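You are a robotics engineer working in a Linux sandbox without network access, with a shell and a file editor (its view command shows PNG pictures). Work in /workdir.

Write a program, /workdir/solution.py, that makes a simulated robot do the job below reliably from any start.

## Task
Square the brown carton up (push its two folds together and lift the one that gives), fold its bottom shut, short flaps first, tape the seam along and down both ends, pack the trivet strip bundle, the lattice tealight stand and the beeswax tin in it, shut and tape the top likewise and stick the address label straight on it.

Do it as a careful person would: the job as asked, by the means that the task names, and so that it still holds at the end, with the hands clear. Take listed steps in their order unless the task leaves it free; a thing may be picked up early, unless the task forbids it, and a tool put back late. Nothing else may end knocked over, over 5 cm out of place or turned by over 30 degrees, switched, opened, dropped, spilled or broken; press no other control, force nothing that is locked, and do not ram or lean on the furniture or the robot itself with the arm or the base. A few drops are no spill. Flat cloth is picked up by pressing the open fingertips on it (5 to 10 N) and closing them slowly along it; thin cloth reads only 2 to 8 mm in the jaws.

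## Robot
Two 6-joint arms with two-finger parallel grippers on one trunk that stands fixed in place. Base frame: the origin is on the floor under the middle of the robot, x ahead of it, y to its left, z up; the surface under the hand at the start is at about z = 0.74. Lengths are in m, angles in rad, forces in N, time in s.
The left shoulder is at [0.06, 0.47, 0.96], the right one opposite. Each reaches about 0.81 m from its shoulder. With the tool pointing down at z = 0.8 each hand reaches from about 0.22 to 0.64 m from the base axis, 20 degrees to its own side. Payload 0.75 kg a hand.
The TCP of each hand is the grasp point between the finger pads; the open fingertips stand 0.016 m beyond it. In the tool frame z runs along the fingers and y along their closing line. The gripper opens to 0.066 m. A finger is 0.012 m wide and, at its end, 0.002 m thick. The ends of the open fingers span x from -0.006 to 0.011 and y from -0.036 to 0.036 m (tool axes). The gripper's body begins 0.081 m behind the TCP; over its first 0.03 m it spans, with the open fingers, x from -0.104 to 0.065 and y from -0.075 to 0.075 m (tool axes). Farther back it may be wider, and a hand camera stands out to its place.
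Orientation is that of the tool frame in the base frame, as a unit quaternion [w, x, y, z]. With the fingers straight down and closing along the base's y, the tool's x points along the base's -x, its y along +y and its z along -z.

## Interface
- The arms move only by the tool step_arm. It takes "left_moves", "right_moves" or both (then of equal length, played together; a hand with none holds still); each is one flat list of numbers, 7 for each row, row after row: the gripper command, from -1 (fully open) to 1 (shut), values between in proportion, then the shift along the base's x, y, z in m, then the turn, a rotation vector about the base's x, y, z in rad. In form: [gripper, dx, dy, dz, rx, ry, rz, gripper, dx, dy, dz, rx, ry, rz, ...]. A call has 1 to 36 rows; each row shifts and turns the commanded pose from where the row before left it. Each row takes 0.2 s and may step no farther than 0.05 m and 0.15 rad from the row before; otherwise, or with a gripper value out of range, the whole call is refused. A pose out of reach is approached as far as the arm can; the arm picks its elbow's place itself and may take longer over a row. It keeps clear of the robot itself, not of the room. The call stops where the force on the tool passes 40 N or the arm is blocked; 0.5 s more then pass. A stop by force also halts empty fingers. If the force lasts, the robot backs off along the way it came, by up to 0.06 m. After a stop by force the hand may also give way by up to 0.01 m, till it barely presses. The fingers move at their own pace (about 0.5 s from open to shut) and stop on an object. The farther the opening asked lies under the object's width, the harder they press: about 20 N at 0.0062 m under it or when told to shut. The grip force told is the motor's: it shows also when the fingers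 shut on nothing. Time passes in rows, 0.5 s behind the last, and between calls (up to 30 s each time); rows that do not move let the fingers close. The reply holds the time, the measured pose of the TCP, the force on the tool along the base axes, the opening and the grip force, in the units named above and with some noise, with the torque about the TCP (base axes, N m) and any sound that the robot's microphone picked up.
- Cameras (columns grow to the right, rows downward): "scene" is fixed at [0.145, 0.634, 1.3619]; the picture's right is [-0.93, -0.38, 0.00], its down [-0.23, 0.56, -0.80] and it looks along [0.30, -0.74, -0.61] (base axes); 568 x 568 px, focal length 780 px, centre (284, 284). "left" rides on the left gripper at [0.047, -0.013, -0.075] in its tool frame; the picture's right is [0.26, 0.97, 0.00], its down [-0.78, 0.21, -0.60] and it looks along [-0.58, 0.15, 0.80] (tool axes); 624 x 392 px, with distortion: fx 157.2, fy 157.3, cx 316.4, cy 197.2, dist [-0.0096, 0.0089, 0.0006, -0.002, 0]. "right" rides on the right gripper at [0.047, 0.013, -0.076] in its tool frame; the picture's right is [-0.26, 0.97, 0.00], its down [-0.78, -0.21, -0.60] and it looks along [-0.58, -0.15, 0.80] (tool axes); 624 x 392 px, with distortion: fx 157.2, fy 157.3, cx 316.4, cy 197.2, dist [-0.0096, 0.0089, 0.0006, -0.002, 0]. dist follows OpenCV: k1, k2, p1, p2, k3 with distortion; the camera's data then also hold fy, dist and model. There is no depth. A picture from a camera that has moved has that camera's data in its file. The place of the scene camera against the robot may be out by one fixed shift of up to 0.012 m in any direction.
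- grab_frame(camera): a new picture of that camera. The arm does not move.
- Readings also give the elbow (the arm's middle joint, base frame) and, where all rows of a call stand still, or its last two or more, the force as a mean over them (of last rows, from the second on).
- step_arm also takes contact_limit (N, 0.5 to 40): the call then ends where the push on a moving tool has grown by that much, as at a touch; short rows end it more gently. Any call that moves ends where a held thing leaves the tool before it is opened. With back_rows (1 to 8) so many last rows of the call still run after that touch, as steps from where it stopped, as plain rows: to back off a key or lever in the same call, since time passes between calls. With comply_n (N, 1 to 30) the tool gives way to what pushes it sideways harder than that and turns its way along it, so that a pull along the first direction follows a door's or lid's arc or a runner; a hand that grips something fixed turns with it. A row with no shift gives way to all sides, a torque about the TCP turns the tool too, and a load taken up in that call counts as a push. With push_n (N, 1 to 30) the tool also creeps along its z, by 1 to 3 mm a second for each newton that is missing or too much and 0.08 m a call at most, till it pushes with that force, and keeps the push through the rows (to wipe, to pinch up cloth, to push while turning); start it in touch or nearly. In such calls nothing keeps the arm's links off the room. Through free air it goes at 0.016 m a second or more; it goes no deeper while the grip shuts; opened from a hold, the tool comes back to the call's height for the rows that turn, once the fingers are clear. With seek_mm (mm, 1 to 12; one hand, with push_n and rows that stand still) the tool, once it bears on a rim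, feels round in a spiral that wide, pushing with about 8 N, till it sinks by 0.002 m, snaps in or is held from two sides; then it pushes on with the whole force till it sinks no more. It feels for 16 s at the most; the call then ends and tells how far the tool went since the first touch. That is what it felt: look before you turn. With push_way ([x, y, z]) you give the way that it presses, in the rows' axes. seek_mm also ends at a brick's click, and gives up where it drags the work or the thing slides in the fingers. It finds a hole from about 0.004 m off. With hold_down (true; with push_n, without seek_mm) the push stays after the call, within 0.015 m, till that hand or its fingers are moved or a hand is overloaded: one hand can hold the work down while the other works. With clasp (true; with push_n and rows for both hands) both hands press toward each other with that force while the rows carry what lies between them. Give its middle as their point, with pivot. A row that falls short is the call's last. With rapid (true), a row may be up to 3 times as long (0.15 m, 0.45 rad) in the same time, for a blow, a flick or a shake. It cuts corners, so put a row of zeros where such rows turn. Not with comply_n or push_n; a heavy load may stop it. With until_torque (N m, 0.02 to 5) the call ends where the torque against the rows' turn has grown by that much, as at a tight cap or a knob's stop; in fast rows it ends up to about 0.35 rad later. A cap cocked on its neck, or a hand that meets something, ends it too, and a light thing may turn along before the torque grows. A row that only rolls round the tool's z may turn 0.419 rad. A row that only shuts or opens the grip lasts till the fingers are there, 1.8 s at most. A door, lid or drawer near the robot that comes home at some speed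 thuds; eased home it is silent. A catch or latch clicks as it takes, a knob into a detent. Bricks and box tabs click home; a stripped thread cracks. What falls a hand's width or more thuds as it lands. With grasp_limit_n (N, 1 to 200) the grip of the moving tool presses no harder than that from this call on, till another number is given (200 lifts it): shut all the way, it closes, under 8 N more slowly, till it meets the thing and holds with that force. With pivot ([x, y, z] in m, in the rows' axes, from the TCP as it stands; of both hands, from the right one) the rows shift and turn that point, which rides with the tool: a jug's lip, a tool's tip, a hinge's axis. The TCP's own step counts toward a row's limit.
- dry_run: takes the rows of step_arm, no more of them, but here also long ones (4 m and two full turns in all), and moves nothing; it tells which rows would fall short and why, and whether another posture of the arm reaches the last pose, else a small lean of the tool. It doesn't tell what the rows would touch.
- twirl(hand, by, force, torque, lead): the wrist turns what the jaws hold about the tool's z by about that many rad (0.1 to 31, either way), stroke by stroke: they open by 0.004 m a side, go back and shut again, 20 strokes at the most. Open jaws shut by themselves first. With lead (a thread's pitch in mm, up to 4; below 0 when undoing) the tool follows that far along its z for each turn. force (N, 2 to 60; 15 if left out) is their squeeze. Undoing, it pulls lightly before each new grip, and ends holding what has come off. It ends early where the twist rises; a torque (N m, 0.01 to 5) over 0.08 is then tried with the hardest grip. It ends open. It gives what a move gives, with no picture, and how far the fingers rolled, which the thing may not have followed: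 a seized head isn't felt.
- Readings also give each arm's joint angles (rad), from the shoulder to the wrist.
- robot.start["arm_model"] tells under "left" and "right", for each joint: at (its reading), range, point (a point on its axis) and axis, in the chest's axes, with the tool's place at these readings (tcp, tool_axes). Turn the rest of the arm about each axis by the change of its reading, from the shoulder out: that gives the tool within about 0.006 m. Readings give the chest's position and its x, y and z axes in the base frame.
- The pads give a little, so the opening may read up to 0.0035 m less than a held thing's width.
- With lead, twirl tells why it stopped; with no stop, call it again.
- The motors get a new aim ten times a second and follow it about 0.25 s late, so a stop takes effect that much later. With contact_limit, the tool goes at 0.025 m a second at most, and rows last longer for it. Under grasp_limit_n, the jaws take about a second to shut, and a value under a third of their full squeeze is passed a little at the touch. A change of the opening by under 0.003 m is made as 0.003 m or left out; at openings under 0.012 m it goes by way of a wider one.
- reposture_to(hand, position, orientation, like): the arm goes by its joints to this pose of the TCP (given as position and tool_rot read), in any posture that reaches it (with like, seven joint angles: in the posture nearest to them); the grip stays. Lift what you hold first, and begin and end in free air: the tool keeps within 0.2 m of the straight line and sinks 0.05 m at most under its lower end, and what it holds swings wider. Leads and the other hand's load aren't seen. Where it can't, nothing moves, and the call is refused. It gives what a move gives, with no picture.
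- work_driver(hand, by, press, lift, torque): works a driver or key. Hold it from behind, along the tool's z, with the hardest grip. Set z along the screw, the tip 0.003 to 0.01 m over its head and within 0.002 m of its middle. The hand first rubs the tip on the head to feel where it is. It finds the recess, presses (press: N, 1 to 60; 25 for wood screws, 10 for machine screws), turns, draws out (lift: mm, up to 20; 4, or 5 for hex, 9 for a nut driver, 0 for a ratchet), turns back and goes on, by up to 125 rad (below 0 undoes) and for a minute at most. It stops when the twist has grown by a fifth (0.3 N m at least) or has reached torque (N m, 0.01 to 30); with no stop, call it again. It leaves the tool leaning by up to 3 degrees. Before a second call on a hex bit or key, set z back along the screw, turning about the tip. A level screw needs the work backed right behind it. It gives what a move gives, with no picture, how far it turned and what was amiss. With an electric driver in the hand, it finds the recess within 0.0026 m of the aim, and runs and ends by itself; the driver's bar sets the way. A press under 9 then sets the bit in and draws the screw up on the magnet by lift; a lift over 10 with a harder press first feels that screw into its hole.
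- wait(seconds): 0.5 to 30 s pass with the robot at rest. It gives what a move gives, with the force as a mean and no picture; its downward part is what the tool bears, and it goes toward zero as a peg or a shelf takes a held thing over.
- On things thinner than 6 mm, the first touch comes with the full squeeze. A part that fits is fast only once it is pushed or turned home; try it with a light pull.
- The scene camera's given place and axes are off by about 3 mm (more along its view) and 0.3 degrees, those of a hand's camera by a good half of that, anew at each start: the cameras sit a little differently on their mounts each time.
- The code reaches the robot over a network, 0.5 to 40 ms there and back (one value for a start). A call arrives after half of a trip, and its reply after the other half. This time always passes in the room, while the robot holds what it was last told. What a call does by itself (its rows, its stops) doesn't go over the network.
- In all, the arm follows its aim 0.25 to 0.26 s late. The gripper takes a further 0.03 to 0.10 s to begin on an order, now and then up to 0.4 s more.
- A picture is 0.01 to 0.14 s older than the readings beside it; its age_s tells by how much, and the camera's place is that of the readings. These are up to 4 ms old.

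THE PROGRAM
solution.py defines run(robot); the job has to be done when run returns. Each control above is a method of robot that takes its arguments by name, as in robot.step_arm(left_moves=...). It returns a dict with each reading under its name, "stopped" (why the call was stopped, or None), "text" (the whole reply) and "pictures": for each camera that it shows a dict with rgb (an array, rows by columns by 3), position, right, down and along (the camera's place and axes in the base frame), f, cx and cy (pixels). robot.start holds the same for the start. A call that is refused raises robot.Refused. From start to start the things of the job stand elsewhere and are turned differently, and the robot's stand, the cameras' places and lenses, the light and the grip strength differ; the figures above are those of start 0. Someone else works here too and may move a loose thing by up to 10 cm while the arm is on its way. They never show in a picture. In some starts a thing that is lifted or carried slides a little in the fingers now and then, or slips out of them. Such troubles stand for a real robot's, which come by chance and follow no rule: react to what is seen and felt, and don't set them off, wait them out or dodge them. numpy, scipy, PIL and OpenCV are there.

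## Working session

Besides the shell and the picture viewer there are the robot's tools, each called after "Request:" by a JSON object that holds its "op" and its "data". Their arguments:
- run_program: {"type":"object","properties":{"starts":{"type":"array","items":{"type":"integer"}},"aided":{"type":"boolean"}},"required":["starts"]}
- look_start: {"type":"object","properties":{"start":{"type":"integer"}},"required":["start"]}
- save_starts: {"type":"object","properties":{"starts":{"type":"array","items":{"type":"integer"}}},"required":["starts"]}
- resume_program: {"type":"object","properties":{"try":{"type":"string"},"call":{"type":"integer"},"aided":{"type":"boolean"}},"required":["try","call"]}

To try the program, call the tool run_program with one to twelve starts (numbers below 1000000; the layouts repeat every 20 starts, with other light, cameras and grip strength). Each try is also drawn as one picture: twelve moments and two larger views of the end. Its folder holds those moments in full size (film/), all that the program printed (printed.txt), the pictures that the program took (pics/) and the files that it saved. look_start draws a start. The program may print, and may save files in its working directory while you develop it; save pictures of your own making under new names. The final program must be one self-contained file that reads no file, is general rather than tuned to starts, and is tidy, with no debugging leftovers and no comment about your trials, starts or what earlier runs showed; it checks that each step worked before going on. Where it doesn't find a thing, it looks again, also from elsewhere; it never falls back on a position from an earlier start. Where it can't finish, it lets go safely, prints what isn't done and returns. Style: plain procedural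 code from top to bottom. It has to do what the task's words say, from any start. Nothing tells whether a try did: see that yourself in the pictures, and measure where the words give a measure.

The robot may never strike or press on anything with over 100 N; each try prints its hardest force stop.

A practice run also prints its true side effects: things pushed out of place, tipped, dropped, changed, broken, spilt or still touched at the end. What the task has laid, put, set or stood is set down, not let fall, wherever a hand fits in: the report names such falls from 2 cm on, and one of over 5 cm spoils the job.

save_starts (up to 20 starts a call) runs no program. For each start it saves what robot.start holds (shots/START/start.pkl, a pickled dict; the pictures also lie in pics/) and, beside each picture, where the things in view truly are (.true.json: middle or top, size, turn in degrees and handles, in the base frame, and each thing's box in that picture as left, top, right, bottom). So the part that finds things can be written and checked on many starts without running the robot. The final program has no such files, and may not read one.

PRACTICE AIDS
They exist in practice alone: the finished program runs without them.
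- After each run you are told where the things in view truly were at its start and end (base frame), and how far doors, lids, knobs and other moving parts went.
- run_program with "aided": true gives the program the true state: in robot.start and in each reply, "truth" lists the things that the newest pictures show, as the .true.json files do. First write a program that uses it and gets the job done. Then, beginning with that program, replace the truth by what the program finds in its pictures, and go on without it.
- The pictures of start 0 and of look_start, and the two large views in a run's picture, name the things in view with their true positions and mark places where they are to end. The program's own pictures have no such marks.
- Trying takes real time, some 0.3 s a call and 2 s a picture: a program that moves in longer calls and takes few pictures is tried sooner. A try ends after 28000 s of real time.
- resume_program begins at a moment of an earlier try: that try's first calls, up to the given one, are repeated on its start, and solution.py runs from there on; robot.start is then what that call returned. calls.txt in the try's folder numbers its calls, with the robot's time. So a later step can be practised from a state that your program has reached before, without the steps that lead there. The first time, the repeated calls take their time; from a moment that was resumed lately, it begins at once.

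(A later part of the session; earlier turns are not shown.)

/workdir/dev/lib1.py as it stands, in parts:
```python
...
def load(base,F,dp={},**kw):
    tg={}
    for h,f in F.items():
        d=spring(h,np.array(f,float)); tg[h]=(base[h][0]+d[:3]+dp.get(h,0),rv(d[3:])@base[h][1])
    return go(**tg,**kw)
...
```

```bash
cd /workdir && cat solution.py && cat dev/st.py
```

```text
import sys; sys.path.insert(0,'/workdir/dev')
from st import *
@guard
def run(robot):
    restore(robot,47,263); S['loud']=1
    half(); mark('half')
    put_gun(V(0.372,-0.579,0.769),24); mark('put')
    turn(V(0.33,-0.11,0)); mark('turned')
from box import *
def begin():
    rep('left',V(0.3,0.15,1.0),DOWN); rep('right',V(0.33,-0.35,1.0),DOWN)
def square():
    p,R,th,_=see('flat'); c=corners(th)@R.T+p; A,C=c[0]*[1,1,0],c[2]*[1,1,0]; u=unit(C-A); v=np.cross(Z,u)
    def tool(t): return rv(np.radians(t)*v)@frame(-Z,-v)
    RL,RR=tool(-38),tool(38)
    go(left=(tip(A-0.02*u+0.82*Z,RL),RL,1),right=(tip(C+0.025*u+0.82*Z,RR),RR,1)); sh()
    go(left=(tip(A-0.01*u+0.752*Z,RL),),right=(tip(C+0.015*u+0.752*Z,RR),),step=0.02); sh()
    go(left=(tip(A-0.01*u+0.732*Z,RL),),right=(tip(C+0.015*u+0.732*Z,RR),),step=0.005,free=False); sh()
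    zl,zr=meas('left')[0][2],meas('right')[0][2]
    pl=S['left']['p'].copy(); pl[2]=zl; pr=S['right']['p'].copy(); pr[2]=zr+0.0065
    go(left=(pl+0.002*Z,),right=(pr,)); sh()
    pl=pl+0.006*u; pr=pr-0.014*u
    go(left=(pl,),right=(pr,),step=0.005); sh(); settle('left','right',tol=0.0007,mask=(.3,.3,1)); sh(); print(zl,zr,meas('left')[0][2]-zl,meas('right')[0][2]-zr)
    pr=pr-0.008*u
    go(left=(pl,None,None,2*u),right=(pr,None,None,-2*u),step=0.003); print(meas('left')[0][2]-zl,meas('right')[0][2]-zr)
    go(left=(pl,None,None,10*u),right=(pr,None,None,-10*u)); print(meas('left')[0][2]-zl,meas('right')[0][2]-zr)
    for F in (12,17,22):
        go(left=(pl,None,None,F*u),right=(pr+0.012*Z,None,None,-F*u),step=0.004,still=2); sh(tag=F)
        th=see('lift')[2]
        if th>4: break
    mark('cracked')
    pl,_=meas('left'); pr,_=meas('right'); a0=np.radians(th)
    def arc(a): a=np.radians(a); return pr+0.14*((np.cos(a)-np.cos(a0))*u+(np.sin(a)-np.sin(a0))*Z)
    for a,F in ((12,10),(20,7),(35,5),(50,4),(65,3),(80,3)):
        if a<=th: continue
        w=unit(arc(a)-pl)
        go(left=(pl,RL,None,F*w-4*Z),right=(arc(a),RR,None,-F*w),step=0.008); sh()
        see(a)
    mark('eighty')
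    go(right=(arc(88),RR,None,-1*u-3*Z),step=0.008); see(88)
    go(left=(pl-0.03*u+0.03*Z,)); go(left=(pl-0.12*u+0.2*Z,)); see('away')
    for a in (100,115,125,135):
        go(right=(arc(a),RR,None,-1*u-3*Z),step=0.008); sh('right'); see(a)
    for a in (120,105,90,75):
        go(right=(arc(a)+0.015*Z,),step=0.012,free=False)
    go(right=(S['right']['p']+0.05*u+0.05*Z,),step=0.02); see('rel')
    mark('square')
def grip(w): return 1-2*w/0.066
def onwall(c,n,w,al):
    """open fingertips at c on a wall with inward normal n, the tool leaning toward w by al deg, camera on the side of w"""
    a=np.radians(al); R=frame(np.cos(a)*n-np.sin(a)*w,np.sin(a)*n+np.cos(a)*w)
    return c-R@V(np.clip(0.0025+al*0.001,-0.006,0.011),0,0.016),R
def side(h,c,u,psi,al,back=0,off=0):
    """camera-down reference; off shifts along the finger line"""
    n=-u if h=='left' else u; Q=rv(np.radians(psi)*u)
    return onwall(c-n*(0.1085+back)+off*Q@np.cross(Z,u),n,-Q@Z,-al)
def stand(to=(0.33,-0.15),zc=0.86,F=7):
    p,R,th,_=see('before'); u=unit(R[:,0]*[1,1,0]); u=u*np.sign(u[1]); sg={'left':-1,'right':1}; g=grip(0.05); off=0.022
    p=p+u*0.0735/np.tan(np.radians(th)); p[2]=0.8135; back={h:0 for h in HANDS}
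    def at(c,u,psi,al,F=0,b=0,**kw): return go(*[side(h,c,u,psi,al,b+back[h],off)+(g,F*sg[h]*u) for h in HANDS],**kw)
    for h in HANDS: rep(h,*side(h,p+0.12*Z,u,90,0,0.05,off),like=(*S[h]['q'][:3],*((-2,1,1.5) if h=='left' else (1.5,1,-2))))
    at(p+0.1*Z,u,90,0,b=0.045); at(p,u,90,0,b=0.04); mark('beside')
    for b in (0.02,0.01,0.0,-0.005,-0.01): at(p,u,90,0,b=b,step=0.005,free=False); sh(); q=see(b); print('      X',q[1][:,0])
    for h in HANDS: back[h]=b-(meas(h)[0]-S[h]['p'])@u*sg[h]
    print(back); at(p,u,90,0,F); sh(); see('clasped')
    up=V(p[0],p[1],0.9); at(up,u,90,0,F,step=0.02); sh(); see('up')
    paths={h:[] for h in HANDS}; end=V(to[0],to[1],0.9)
    for t in np.linspace(0,1,16)[1:]:
        ut=unit(u+t*(Y-u))
        for h in HANDS: paths[h].append(side(h,up+t*(end-up),ut,90+90*t,-20*t,back[h],off)+(g,F*ut*sg[h]))
    play(paths); sh(); see('turned')
    c=V(to[0],to[1],zc)
    at(c,Y,180,-20,F,step=0.01); sh(); see('down')
    at(c,Y,180,-20,b=0.03,step=0.01,free=False); see('free')
    mark('stood')
def hinge(st,name):
    """middle of a flap's hinge, its outward normal and the way along which it stands open"""
    p,R,th,ang=st; m=parts(th,{})['%s %s flap'%name]; up=R@unit(m['centre']-m['pivot']); return p+R@m['pivot'],np.cross(up,R@m['axis']),up
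def truth(name,cams=('right','scene','left')):
    if RB[0] is None: return None
    for c in cams:
        pic(c)
        for t in S['truth']:
            if t['name']==name: return t
def gun_in_hand(tag=''):
    g=truth('red tape gun',('scene','right','left'))
    if g is None: h,c=V(-.007,0,.022),V(.023,.018,.11)
    else:
        p,R=meas('right'); h,c=[R.T@(np.array(v)-p) for v in (g['handles'][0],g['centre'])]
    ax=unit((c-h)*[1,0,1]); tw=np.arctan2((c-h)[1],np.hypot((c-h)[0],(c-h)[2]))-np.arctan2(.018,.093); G=rv(tw*np.cross(ax,Y))@np.column_stack([ax,Y,np.cross(ax,Y)])
    S['gun']=h+G@V(.235,-.0335,0),np.column_stack([ax,Y,np.cross(ax,Y)])
    print('   gun',tag,'h',h.round(3),'angle %.0f twist %.0f'%(np.degrees(np.arctan2(ax[0],ax[2])),np.degrees(tw)),'roller',S['gun'][0].round(3),'at',(meas('right')[0]+meas('right')[1]@S['gun'][0]).round(3))
def gun_at(c,u,lean):
    """roller's middle at c, travel along u, handle leaning toward u"""
    a=np.radians(lean); x=-np.cos(a)*Z-np.sin(a)*u; y=np.sin(a)*Z-np.cos(a)*u
    R=np.column_stack([x,y,np.cross(x,y)])@S['gun'][1].T
    return c-R@S['gun'][0],R
def take_gun():
    g=truth('red tape gun') or {'handles':[[.36,-.57,.769]],'yaw':7}; print(g)
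    Q=Rz(g['yaw']); G=np.array(g['handles'][0])+Q@V(-.008,0,0); R=Q@Ry(-20)@DOWN
    rep('right',G+0.12*Z,R); go(right=(G+0.06*Z,R,-0.5)); go(right=(G,),step=0.02); settle('right'); sh('right')
    go(right=(None,None,1),still=3)
    go(right=(G+V(0.03,0,0.15),),step=0.015); go(right=(G+V(0.05,0,0.32),Q@Ry(-15)@DOWN),step=0.015,still=3); gun_in_hand()
    return G,R
def roller(tag,R=None):
    gun_in_hand(); q,R,_,_=see(tag)
    if RB[0]:
        m=meas('right'); d=m[0]+m[1]@S['gun'][0]-q; print('      roller X %.4f Y %.4f Z %.4f'%(d@R[:,0],d@R[:,1],d[2]),'F',np.round(S['r']['right_force']),'e',((m[0]-S['right']['p'])*1000).round(0))
def axes(st):
    p,R,_,_=st; u=unit(R[:,0]*[1,1,0]); u=-u*np.sign(u[1]); return p+0.0523*Z,u,np.cross(Z,u)
def hold(top,u,x,up,F=0,gap=0.056):
    T=frame(-Z+u,Z); return top+x*u+up*Z-T@V(-0.006,0,0.016),T,grip(gap),-F*Z
def half():
    top,u,v=axes(see('half')); e=top+0.1085*u
    def at(c,lean,tag,step=0.02,**kw): go(right=gun_at(c,u,lean)+(1,),step=step,**kw); roller(tag)
    def line(d,n): a=S['right']; return [(a['p']+d*t,a['R']) for t in np.linspace(0,1,n+1)[1:]]
    at(top-0.015*u+0.05*Z,25,'over'); at(top-0.015*u+0.03*Z,25,'above'); go(right=gun_at(top-0.015*u+0.011*Z,u,25)+(1,-3*Z),step=0.008,free=False)
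    push('right',[],-Z,8,still=8); roller('on')
    for d in (0.06,0.055):
        push('right',line(d*u,12),-Z,8); roller('roll'); pic('left')
    at(e+0.01*u+0.035*Z,30,'off',free=False); resync('right',Z)
    def brace(b): return onwall(top-(0.1085+b)*u-0.025*Z,u,Z,25)+(grip(0.056),)
    go(left=hold(top,u,-0.075,0.02),free=False); go(left=hold(top,u,-0.14,0.02)); go(left=brace(0.025)); go(left=brace(-0.002),step=0.008,free=False); see('braced')
    at(e+0.035*u+0.01*Z,60,'round'); at(e+0.03*u-0.008*Z,90,'round'); at(e+0.016*u-0.006*Z,90,'near')
    push('right',[],-u,8,still=10); roller('wall')
    push('right',line(-0.05*Z,12),-u,8); roller('down'); mark('down')
    at(e+0.04*u-0.04*Z,80,'off',free=False); resync('right',u); at(e+0.15*u-0.02*Z,45,'off'); at(e+0.19*u-0.05*Z,10,'look'); pic('right')
    go(left=brace(0.04),free=False); go(left=(S['left']['p']+0.1*Z,))
def put_gun(G,yaw):
    Q=Rz(yaw); d=Q@X; R=Q@Ry(-20)@DOWN; L=S['gun'][0][2]+0.01; head=G*[1,1,0]+0.252*d+0.755*Z
    def at(e): e=np.radians(e); return head+L*(np.sin(e)*Z-np.cos(e)*d)+0.014*Z*np.cos(e),R
    go(right=(at(68)[0]+0.08*Z,R),step=0.03); gun_in_hand(); go(right=at(68),step=0.015,free=False); gun_in_hand()
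    for e in (55,40,25,10,0): go(right=at(e),step=0.015,free=False); gun_in_hand(e)
    go(right=(None,None,grip(0.05)),still=2); go(right=(S['right']['p']+0.08*Z,),step=0.02); print(truth('red tape gun'))
def turn(to):
    for az in (124,146):
        p,R,_,_=see('turn'); yaw=np.arctan2(R[1,0],R[0,0]); z=p[2]+0.0523-0.03
        cs=[np.degrees(yaw)+k*180+s*34.1 for k in (0,1) for s in (1,-1)]; ws=[np.degrees(yaw)+k*180+s*45 for k in (0,1) for s in (1,-1)]
        i=np.argmin([abs((c-az+180)%360-180) for c in cs]); c0=az+(cs[i]-az+180)%360-180; w0=c0+ws[i]-cs[i]; end=az-90
        def at(t,b=0,F=0,up=0):
            m=p+t*(to-p); m[2]=z+up; o=[]
            for s in (1,-1):
                rot=Rz(t*(end-c0)); n=-s*rot@Rz(w0)@X
                o.append(onwall(m+s*0.131*rot@Rz(c0)@X+(0.025-b)*n,n,Z,65)+(grip(0.05),F*n))
            return o
        for h,q in zip(HANDS,at(0,0.03,up=0.06)): rep(h,*q[:2],like=(*S[h]['q'][:3],0,1,0))
        go(*at(0,0.03,up=0.06)); go(*at(0,0.025)); go(*at(0,0,3),step=0.01,free=False); see('held'); sh()
        play(dict(zip(HANDS,zip(*[at(t,0,3) for t in np.linspace(0,1,19)[1:]]))),free=False); see('turned'); sh()
        go(*at(1,0.03),step=0.015,free=False); go(*at(1,0.03,up=0.07))
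```

```bash
cd /workdir && cat dev/lib2.py && cat dev/box.py && cat dev/dry && cat dev/p dev/pp
```

```text
import numpy as np, cv2, pickle, os
from scipy.spatial.transform import Rotation as Rot
np.set_printoptions(precision=4, suppress=True, linewidth=170)
HANDS=('left','right')
class Abort(Exception): pass
def q2R(q): return Rot.from_quat([q[1],q[2],q[3],q[0]]).as_matrix()
def R2q(R):
    x,y,z,w=Rot.from_matrix(R).as_quat(); return [float(w),float(x),float(y),float(z)]
def rv(v): return cv2.Rodrigues(np.asarray(v,float))[0]
def lg(R): return Rot.from_matrix(R).as_rotvec()
def Rx(a): return rv([np.radians(a),0,0])
def Ry(a): return rv([0,np.radians(a),0])
def Rz(a): return rv([0,0,np.radians(a)])
def V(*a): return np.array(a,float)
def unit(v): return np.asarray(v,float)/np.linalg.norm(v)
def frame(z,x):
    z=unit(z); y=unit(np.cross(z,x)); return np.column_stack([np.cross(y,z),y,z])
DOWN=np.diag([-1.,1.,-1.])
SH={'left':V(.06,.47,.96),'right':V(.06,-.47,.96)}
SG={'left':V(-1,1,1,-1,1,-1),'right':V(1,1,1,1,1,1)}
LO=V(-3.054,-1.815,0.035,-3.054,-1.8326,-3.054); HI=V(3.054,1.2217,3.1066,3.054,2.199,3.054)
def chain(h,q):
    R=np.eye(3); p=SH[h].copy(); P=[];A=[]
    for a,ax,off in zip(q,(2,1,1,2,1,2),((0,0,0),(.0595,0,.3),(0,0,.2),(0,0,.1),(0,0,.1),(0,0,.1))):
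        P.append(p);A.append(R[:,ax]); R=R@rv(np.eye(3)[ax]*a); p=p+R@off
    return p,R,np.array(P),np.array(A)
def fk(h,q): return chain(h,q)[:2]
def jac(h,q):
    p,R,P,A=chain(h,q); return np.vstack([np.cross(A,p-P).T,A.T])
def ik(h,p,R,near):
    w=p-0.2*R[:,2]-SH[h]; q1=np.arctan2(w[1],w[0]); r=np.hypot(w[0],w[1]); d=np.hypot(r,w[2])
    l1=np.hypot(.0595,.3); b=np.arctan2(.0595,.3); c=(d*d-l1*l1-.09)/(.6*l1)
    if abs(c)>1: return None
    e=np.arccos(c); q2=np.arctan2(r,w[2])-np.arctan2(.3*np.sin(e),l1+.3*np.cos(e))-b; q3=e+b
    M=(rv([0,0,q1])@rv([0,q2+q3,0])).T@R
    best=None
    for s in (1,-1):
        q=V(q1,q2,q3,np.arctan2(s*M[1,2],s*M[0,2]),s*np.arccos(np.clip(M[2,2],-1,1)),np.arctan2(s*M[2,1],-s*M[2,0]))
        q=near+(q-near+np.pi)%(2*np.pi)-np.pi
        if best is None or np.abs(q-near).sum()<np.abs(best-near).sum(): best=q
    return best
X,Y,Z=np.eye(3); O=np.zeros(3)
KP=V(80,160,160,50,80,20); FR=V(.006,.0095,.008,.004,.003,.005)
S={}; LOG=[]; RB=[None]
def joints(h): return S[h]['q'] if RB[0] is None else np.array(S['r'][h+'_joint angles'])[[0,1,3,4,5,6]]*SG[h]
def meas(h):
    if RB[0] is None: return S[h]['p'],S[h]['R']
    r=S['r']; return np.array(r[h+'_position']),q2R(r[h+'_tool_rot'])
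def mq(h):
    q=joints(h); p,R=meas(h); pf,Rf=fk(h,q); J=jac(h,q)[:3]
    return q+J.T@np.linalg.solve(J@J.T+1e-3*np.eye(3),p-pf)
def init(robot,state=None):
    RB[0]=robot
    if state: S.update(state); return
    r=robot.start; S['r']={k:v for k,v in r.items() if k not in('pictures','truth')}; S['n']=0
    for h in HANDS:
        p,R=meas(h); S[h]={'p':p,'R':R,'g':-1.0,'F':O,'q':joints(h),'cmd':(p,R),'s':np.zeros(6),'bias':V(0,-.016,-.008,0,0,0)}
def snap():
    with open('states.pkl','ab') as f: pickle.dump(S,f)
def restore(robot,run,n):
    import glob
    with open(glob.glob(f'/workdir/runs/{run:03d}_*')[0]+'/states.pkl','rb') as f:
        while True:
            try: s=pickle.load(f)
            except EOFError: break
            if s['n']==n: got=s
    init(robot,got)
def call(name,**kw):
    if RB[0] is None:
        S['n']+=1; return {'text':'','stopped':None,'dry':1,'pictures':{'scene':0,'left':0,'right':0}}
    S['n']+=1
    r=getattr(RB[0],name)(**kw)
    for k in r:
        if k=='heard' and r[k] and S.get('loud'): print('   SOUND',S['n'],k,r[k])
    if 'left_position' in r: S['r']={k:v for k,v in r.items() if k not in('pictures','truth')}
    snap()
    return r
def mark(name):
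    if RB[0] is not None: snap()
    print('MARK',name,'call',S['n'],'t',S['r']['time_s'])
def quiet():
    if RB[0] is None: return
    snap(); pickle.dump(LOG,open('log.pkl','wb')); print('.\n'*3+' '*3000)
def pic(cam='scene'):
    r=call('grab_frame',camera=cam); S['truth']=r.get('truth'); return r['pictures'][cam]
def tip(p,R): return np.array(p)-0.016*R[:,2]
def blend(a,b,t): return a[0]+t*(b[0]-a[0]),rv(t*lg(b[1]@a[1].T))@a[1]
def send(seq,**kw):
    """seq: hand -> list of (p,R,g) commanded poses"""
    rows={h:[] for h in seq}; last={h:S[h]['cmd'] for h in seq}
    for i in range(len(next(iter(seq.values())))):
        n=int(max(max(np.linalg.norm(v[i][0]-last[h][0])/0.049,np.linalg.norm(lg(v[i][1]@last[h][1].T))/0.148) for h,v in seq.items()))+1
        for h,v in seq.items():
            rows[h]+=[(*blend(last[h],v[i],(k+1)/n),v[i][2]) for k in range(n)]; last[h]=v[i]
    for i in range(0,len(next(iter(rows.values()))),36):
        args={}
        for h,v in rows.items():
            w=[S[h]['cmd']]+v[i:i+36]; S[h]['cmd']=w[-1][:2]
            args[h+'_moves']=[float(x) for a,b in zip(w,w[1:]) for x in (b[2],*(b[0]-a[0]),*lg(b[1]@a[1].T))]
        r=call('step_arm',**args,**kw)
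        for l in r['text'].split('\n'):
            if 'out of reach' in l:
                print('   SHORT',S['n'],l[:12],l[55:200]); h=l.split()[0]
                if not r['stopped']: raise Abort('short')
        if r['stopped']:
            print('   STOP',S['n'],r['stopped'][:90],'|',r['text'][-60:])
            for h in seq:
                p,R=meas(h); S[h].update(p=p,R=R,q=joints(h),cmd=(p,R),F=O,s=np.zeros(6))
            break
    return r
def play(paths,free=True,**kw):
    """paths: hand -> list of (p,R,g,F) wanted poses"""
    n=max(len(v) for v in paths.values()); seq={}; q0={h:mq(h) for h in paths}
    for h,v in paths.items():
        a=S[h]; seq[h]=[]
        for p,R,g,F in list(v)+[v[-1]]*(n-len(v)):
            q=ik(h,p,R,a['q'])
            if q is None: raise Abort(f'{h} out of reach {p} {R[:,2]}')
            if q[4]*a['q'][4]<0 or (q<LO).any() or (q>HI).any(): raise Abort(f'LIMIT {h} {p.round(3)} {q.round(2)}')
            a['s']=np.clip(a['s']+(q-a['q'])/0.002,-1,1); a.update(p=p,R=R,g=g,F=F,q=q)
            a['qc']=q+a['bias']+FR*a['s']+jac(h,q).T@np.r_[F,np.cross(R@a.get('at',O),F)]/KP
            seq[h].append((*fk(h,a['qc']),g))
    r=send(seq,**kw)
    for h in paths:
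        a=S[h]; q=mq(h); LOG.append((h,a['q'],q,q0[h],a['s'],a['bias'],a['F'],free))
        if free and not r['stopped'] and not a['F'].any():
            a['bias']=a['bias']+0.5*np.clip(a['q']-q,-.02,.02)*(np.abs(q-q0[h])>0.004)
    return r
def go(left=None,right=None,step=0.04,turn=0.13,still=0,**kw):
    d={}; n=1
    for h,t in zip(HANDS,(left,right)):
        if t is None: continue
        a=S[h]; t=list(t)+[None]*4
        d[h]=(a['p'] if t[0] is None else np.array(t[0],float),a['R'] if t[1] is None else t[1],a['g'] if t[2] is None else t[2],O if t[3] is None else np.array(t[3],float))
        n=max(n,int(np.ceil(np.linalg.norm(d[h][0]-a['p'])/step)),int(np.ceil(np.linalg.norm(lg(d[h][1]@a['R'].T))/turn)),int(np.ceil(np.linalg.norm(d[h][3]-a['F'])/5)))
    ts=[min(i/n,1) for i in range(1,n+1+still)]
    return play({h:[(*blend((S[h]['p'],S[h]['R']),e,t),e[2],S[h]['F']+t*(e[3]-S[h]['F'])) for t in ts] for h,e in d.items()},**kw)
def settle(*hs,tol=0.001,n=3,mask=(1,1,1)):
    for i in range(n):
        seq={}
        for h in hs:
            a=S[h]; e=(a['p']-meas(h)[0])*mask
            if np.abs(e).max()<tol: continue
            J=jac(h,a['q'])[:3,:3]; d=np.r_[J.T@np.linalg.solve(J@J.T+1e-3*np.eye(3),e),0,0,0]; on=np.abs(d)>0.001
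            s=np.where(on,np.sign(d),a['s']); a['qc']=a['qc']+on*d+0.85*FR*(s-a['s']); a['bias']=a['bias']+on*d-0.15*FR*(s-a['s']); a['s']=s
            seq[h]=[(*fk(h,a['qc']),a['g'])]
        if not seq: break
        send(seq)
def rep(h,p,R,like=None):
    a=S[h]; q=ik(h,np.array(p),R,a['q'] if like is None else np.array(like,float))
    if q is None: raise Abort(f'{h} out of reach {p} {R[:,2]}')
    q=(q+np.pi)%(2*np.pi)-np.pi; w=q*SG[h]
    a.update(p=np.array(p,float),R=R,cmd=(np.array(p,float),R),s=np.sign(q-a['q']),q=q,qc=q,F=O)
    return call('reposture_to',hand=h,position=[float(x) for x in p],orientation=R2q(R),like=[float(x) for x in (*w[:2],0,*w[2:])])
def sh(*hs,tag=''):
    for h in hs or HANDS:
        if RB[0] is None: print('  ',tag,h[0],S[h]['p'].round(3),'q',S[h]['q'].round(1)); continue
        r=S['r']; p,R=meas(h)
        print('  ',tag,h[0],p.round(3),'e',((p-S[h]['p'])*1000).round(0),np.degrees(lg(R@S[h]['R'].T)).round(0),'F',np.round(r[h+'_force']),'gap',r[h+'_finger_gap'],'q',joints(h).round(1))
def lookat(h,target,campos,up):
    d=unit(np.array(target)-campos); R=frame(d,up)@Ry(8); return np.array(campos)-R@V(0.047,-0.013 if h=='left' else 0.013,-0.075),R
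def gun(T):
    g=T.get('red tape gun')
    if not g: return print('   no gun')
    p,R=meas('right'); print('   gun',g['centre'],g['yaw'],g['tilt'],'h',g['handles'][0],'in tool: h',(R.T@(np.array(g['handles'][0])-p)).round(3),'c',(R.T@(np.array(g['centre'])-p)).round(3))

def guard(f):
    def run(robot):
        try: f(robot)
        except Abort as e:
            import traceback; print('ABORT',e,[t.lineno for t in traceback.extract_tb(e.__traceback__)])
        quiet()
    return run
def stiffness(h):
    J=jac(h,S[h]['q'])[:3]; return np.linalg.inv(J/KP@J.T)
def track(left=None,right=None,limit=10,gain=0.8,**kw):
    """go, pushing with what the last step showed to be needed"""
    t={}
    for h,v in zip(HANDS,(left,right)):
        if v is None: continue
        F=S[h]['F']+gain*stiffness(h)@(S[h]['p']-meas(h)[0]); F=F*min(1,limit/max(np.linalg.norm(F),1e-9))
        t[h]=(list(v)+[None]*3)[:3]+[F]
    return go(**t,free=False,**kw)
def fs(tag=''):
    print('    ',tag,*['%s F%s e%s'%(h[0],S[h]['F'].round(1),((meas(h)[0]-S[h]['p'])*1000).round(0)) for h in HANDS])
def push(h,poses,way,F,still=0,**kw):
    """rows through the given poses while the robot keeps a push; the creep is taken into the wanted pose"""
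    a=S[h]; start=(a['p'],a['R']); last=start; rows=[]
    for p,R in [last]*still+list(poses):
        rows+=[a['g'],*(p-last[0]),*lg(R@last[1].T)]; last=p,R
    r=call('step_arm',**{h+'_moves':[float(x) for x in rows]},push_n=F,push_way=[float(x) for x in way],**kw)
    e=meas(h)[0]-last[0] if RB[0] else O; creep=way*(e@way); k=1/(way@np.linalg.inv(stiffness(h))@way)
    a['cmd']=(a['cmd'][0]+last[0]-start[0]+creep+way*(F/k-a['F']@way/k),last[1]@start[1].T@a['cmd'][1])
    a.update(p=last[0]+creep,R=last[1],F=F*way); a['q']=ik(h,a['p'],a['R'],a['q'])
    print('   push',S['n'],r['stopped'],'e',(e*1000).round(0),'k %.0f'%k,r.get('heard'))
    return r
def resync(h,way):
    a=S[h]; e=way*((meas(h)[0]-a['p'])@way); a['cmd']=(a['cmd'][0]+e,a['cmd'][1]); print('   resync',(e*1000).round(0))
from lib2 import *
LEN,WID,TH,FLAP=0.21,0.14,0.0035,0.0705
WALLS=('front','right','back','left'); HALF={'front':.0505,'back':.0505,'left':.047,'right':.047}
X,Y,Z=np.eye(3)
def corners(th):
    w=WID*V(np.cos(np.radians(th)),-np.sin(np.radians(th)),0); l=LEN*X
    return np.array([-l-w,l-w,l+w,-l+w])/2
def parts(th,ang):
    c=corners(th); o={}
    for i,n in enumerate(WALLS):
        a,b=c[i],c[(i+1)%4]; d=unit(b-a); out=np.cross(Z,d); m=(a+b)/2+out*TH/2
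        o[n+' wall']={'centre':m}
        if i: o[n+' wall']['pivot']=a
        for e,s in (('top',1),('bottom',-1)):
            k=f'{n} {e} flap'; f=np.radians(ang.get(k,0)); p=m+s*HALF[n]*Z; dr=s*Z*np.cos(f)-out*np.sin(f)
            o[k]={'pivot':p,'centre':p+dr*FLAP/2,'axis':np.cross(s*Z,-out)}
    return o
def state(T,tag=None):
    ang={k[13:]:t['now'] for k,t in T.items() if 'now' in t}
    th=[ang[k] if k!='back wall' else 180-ang[k] for k in ang if 'wall' in k]; th=np.mean(th) if th else S.get('th',90); S['th']=th
    M=parts(th,ang); a=[];b=[]
    for k,m in M.items():
        t=T.get('brown carton '+k if k!='front wall' else 'brown carton')
        if not t: continue
        for f in ('centre','pivot'):
            if f in m and f in t: a.append(m[f]); b.append(t[f])
        if 'axis' in m: a.append(m['pivot']+0.05*m['axis']); b.append(np.array(t['pivot'])+0.05*np.array(t['axis']))
    a,b=np.array(a),np.array(b); R=Rot.align_vectors(b-b.mean(0),a-a.mean(0))[0].as_matrix(); p=b.mean(0)-R@a.mean(0)
    err=np.abs(a@R.T+p-b).max()
    if tag is not None: print(tag,'n=%d t=%.0f'%(S['n'],S['r']['time_s']),p.round(3),'yaw %.0f'%np.degrees(np.arctan2(R[1,0],R[0,0])),'Z',R[:,2].round(2),'th %.0f'%th,' '.join('%s=%d'%(k[0]+k.split()[1][0],v) for k,v in sorted(ang.items()) if 'flap' in k and abs(v)>=1.5),'ERR %.3f'%err if err>0.003 else '')
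    return p,R,th,ang
def see(tag=None,cams=('scene',)):
    T={}
    if RB[0] is None: return state(S['T'],tag)
    for c in list(cams)+[c for c in ('scene','right','left') if c not in cams]:
        if c not in cams and sum('flap' in k for k in T)>=2 and any('wall' in k for k in T): break
        pic(c); T.update({t['name']:t for t in S['truth']})
    S['T']=T
    return state(T,tag)
#!/bin/bash
cd /tmp && python3 -c "
import sys; sys.path.insert(0,'/workdir')
import solution; solution.run(None)" | cut -c1-${1:-170}
#!/bin/bash
# print the last run's printed.txt
d=$(ls -d /workdir/runs/* | tail -1); echo $d; grep -v '^[ .]*$' $d/printed.txt | cut -c1-${1:-200}
#!/bin/bash
/workdir/dev/p 130 | sed 's/Z \[.*th [0-9]*//; s/roller \[.*//' | paste -sd' ' | sed 's/   gun  h/\n/g; s/  */ /g' | cut -c1-220
```

View /workdir/start0/pics/000_scene.png

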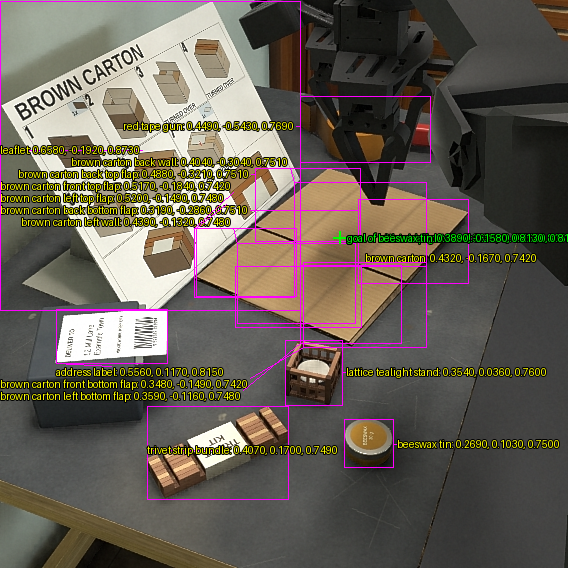

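```bash
cd /workdir && ls shots/2 shots/2/pics 2>/dev/null; python3 -c "
import json,glob
for f in sorted(glob.glob('shots/2/**/*scene*.true.json',recursive=True)):
    d=json.load(open(f))
    for t in (d if isinstance(d,list) else d['things']): print(t)
"; nproc; free -g; ls runs | tail -3; ls runs/055_start2
```

```text
shots/2:
pics
start.pkl

shots/2/pics:
000_left.json
000_left.png
000_left.true.json
000_right.json
000_right.png
000_right.true.json
000_scene.json
000_scene.png
000_scene.true.json
{'name': 'brown carton', 'centre': [0.371, -0.112, 0.742], 'size': [0.21, 0.101, 0.004], 'yaw': -94.0, 'tilt': 0, 'foot_top_z': [0.74, 0.743], 'box': [279, 334, 377, 387]}
{'name': 'trivet strip bundle', 'centre': [0.488, 0.189, 0.749], 'size': [0.14, 0.042, 0.019], 'yaw': 120.0, 'tilt': 0, 'foot_top_z': [0.74, 0.759]}
{'name': 'brown carton inside', 'top': [0.326, -0.11, 0.813], 'size': [0.198, 0.128], 'yaw': -94.0}
{'name': 'lattice tealight stand', 'centre': [0.52, 0.034, 0.76], 'size': [0.052, 0.052, 0.04], 'yaw': -112.0, 'tilt': 0, 'foot_top_z': [0.74, 0.78], 'box': [214, 320, 237, 356]}
{'name': 'beeswax tin', 'centre': [0.327, 0.083, 0.75], 'size': [0.05, 0.05, 0.02], 'yaw': 36.0, 'tilt': 0, 'foot_top_z': [0.74, 0.76], 'box': [273, 403, 305, 437]}
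{'name': 'address label', 'centre': [0.62, 0.187, 0.815], 'size': [0.076, 0.114, 0.0], 'yaw': -103.0, 'tilt': 0, 'foot_top_z': [0.814, 0.816], 'box': [74, 306, 147, 375]}
{'name': 'brown carton left bottom flap', 'centre': [0.291, -0.072, 0.748], 'handles': [[0.262, -0.093, 0.749]], 'moves': 'turns', 'axis': [-0.06, -1.0, 0.03], 'pivot': [0.326, -0.074, 0.748], 'now': 0.0, 'shut_open': [90.0, 0.0], 'box': [323, 334, 406, 409]}
{'name': 'brown carton front bottom flap', 'centre': [0.285, -0.107, 0.742], 'handles': [[0.259, -0.071, 0.742]], 'moves': 'turns', 'axis': [0.06, 1.0, 0.0], 'pivot': [0.32, -0.109, 0.742], 'now': 0.0, 'shut_open': [90.0, 0.0], 'box': [325, 334, 430, 412]}
{'name': 'brown carton left wall', 'centre': [0.373, -0.077, 0.748], 'moves': 'turns', 'axis': [-1.0, 0.06, 0.0], 'pivot': [0.369, -0.147, 0.749], 'now': 2.0, 'shut_open': [90.0, 0.0], 'box': [281, 304, 374, 384]}
{'name': 'brown carton back bottom flap', 'centre': [0.276, -0.247, 0.751], 'handles': [[0.247, -0.279, 0.751]], 'moves': 'turns', 'axis': [-0.06, -1.0, 0.0], 'pivot': [0.312, -0.249, 0.751], 'now': 0.0, 'shut_open': [90.0, 0.0], 'box': [377, 272, 473, 357]}
{'name': 'brown carton back wall', 'centre': [0.362, -0.252, 0.751], 'moves': 'turns', 'axis': [-1.0, 0.06, 0.0], 'pivot': [0.356, -0.357, 0.749], 'now': 178.0, 'shut_open': [90.0, 0.0], 'box': [332, 246, 442, 335]}
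{'name': 'brown carton left top flap', 'centre': [0.455, -0.082, 0.748], 'handles': [[0.482, -0.084, 0.748]], 'moves': 'turns', 'axis': [0.06, 1.0, -0.03], 'pivot': [0.42, -0.08, 0.748], 'now': 0.0, 'shut_open': [90.0, 0.0], 'box': [256, 285, 332, 350]}
{'name': 'brown carton front top flap', 'centre': [0.457, -0.118, 0.742], 'handles': [[0.484, -0.119, 0.742]], 'moves': 'turns', 'axis': [-0.06, -1.0, 0.0], 'pivot': [0.421, -0.115, 0.742], 'now': 0.0, 'shut_open': [90.0, 0.0], 'box': [255, 285, 332, 350]}
{'name': 'label feeder', 'centre': [0.645, 0.181, 0.777], 'size': [0.12, 0.118, 0.075], 'yaw': -103.0, 'tilt': 0, 'foot_top_z': [0.74, 0.815], 'box': [56, 292, 156, 391]}
{'name': 'brown carton back top flap', 'centre': [0.448, -0.257, 0.751], 'handles': [[0.476, -0.259, 0.751]], 'moves': 'turns', 'axis': [0.06, 1.0, 0.0], 'pivot': [0.413, -0.255, 0.751], 'now': 0.0, 'shut_open': [90.0, 0.0], 'box': [305, 231, 398, 302]}
{'name': 'leaflet', 'centre': [0.694, -0.167, 0.873], 'size': [0.42, 0.193, 0.265], 'yaw': -91.0, 'tilt': 0, 'foot_top_z': [0.74, 1.005], 'box': [103, 72, 331, 297]}
2
               total        used        free      shared  buff/cache   available
Mem:               3           0           3           0           0           3
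Swap:              0           0           0
053_start2
054_start2
055_start2
calls.txt
film
film.png
log.pkl
pics
printed.txt
solution.py
states.pkl
```

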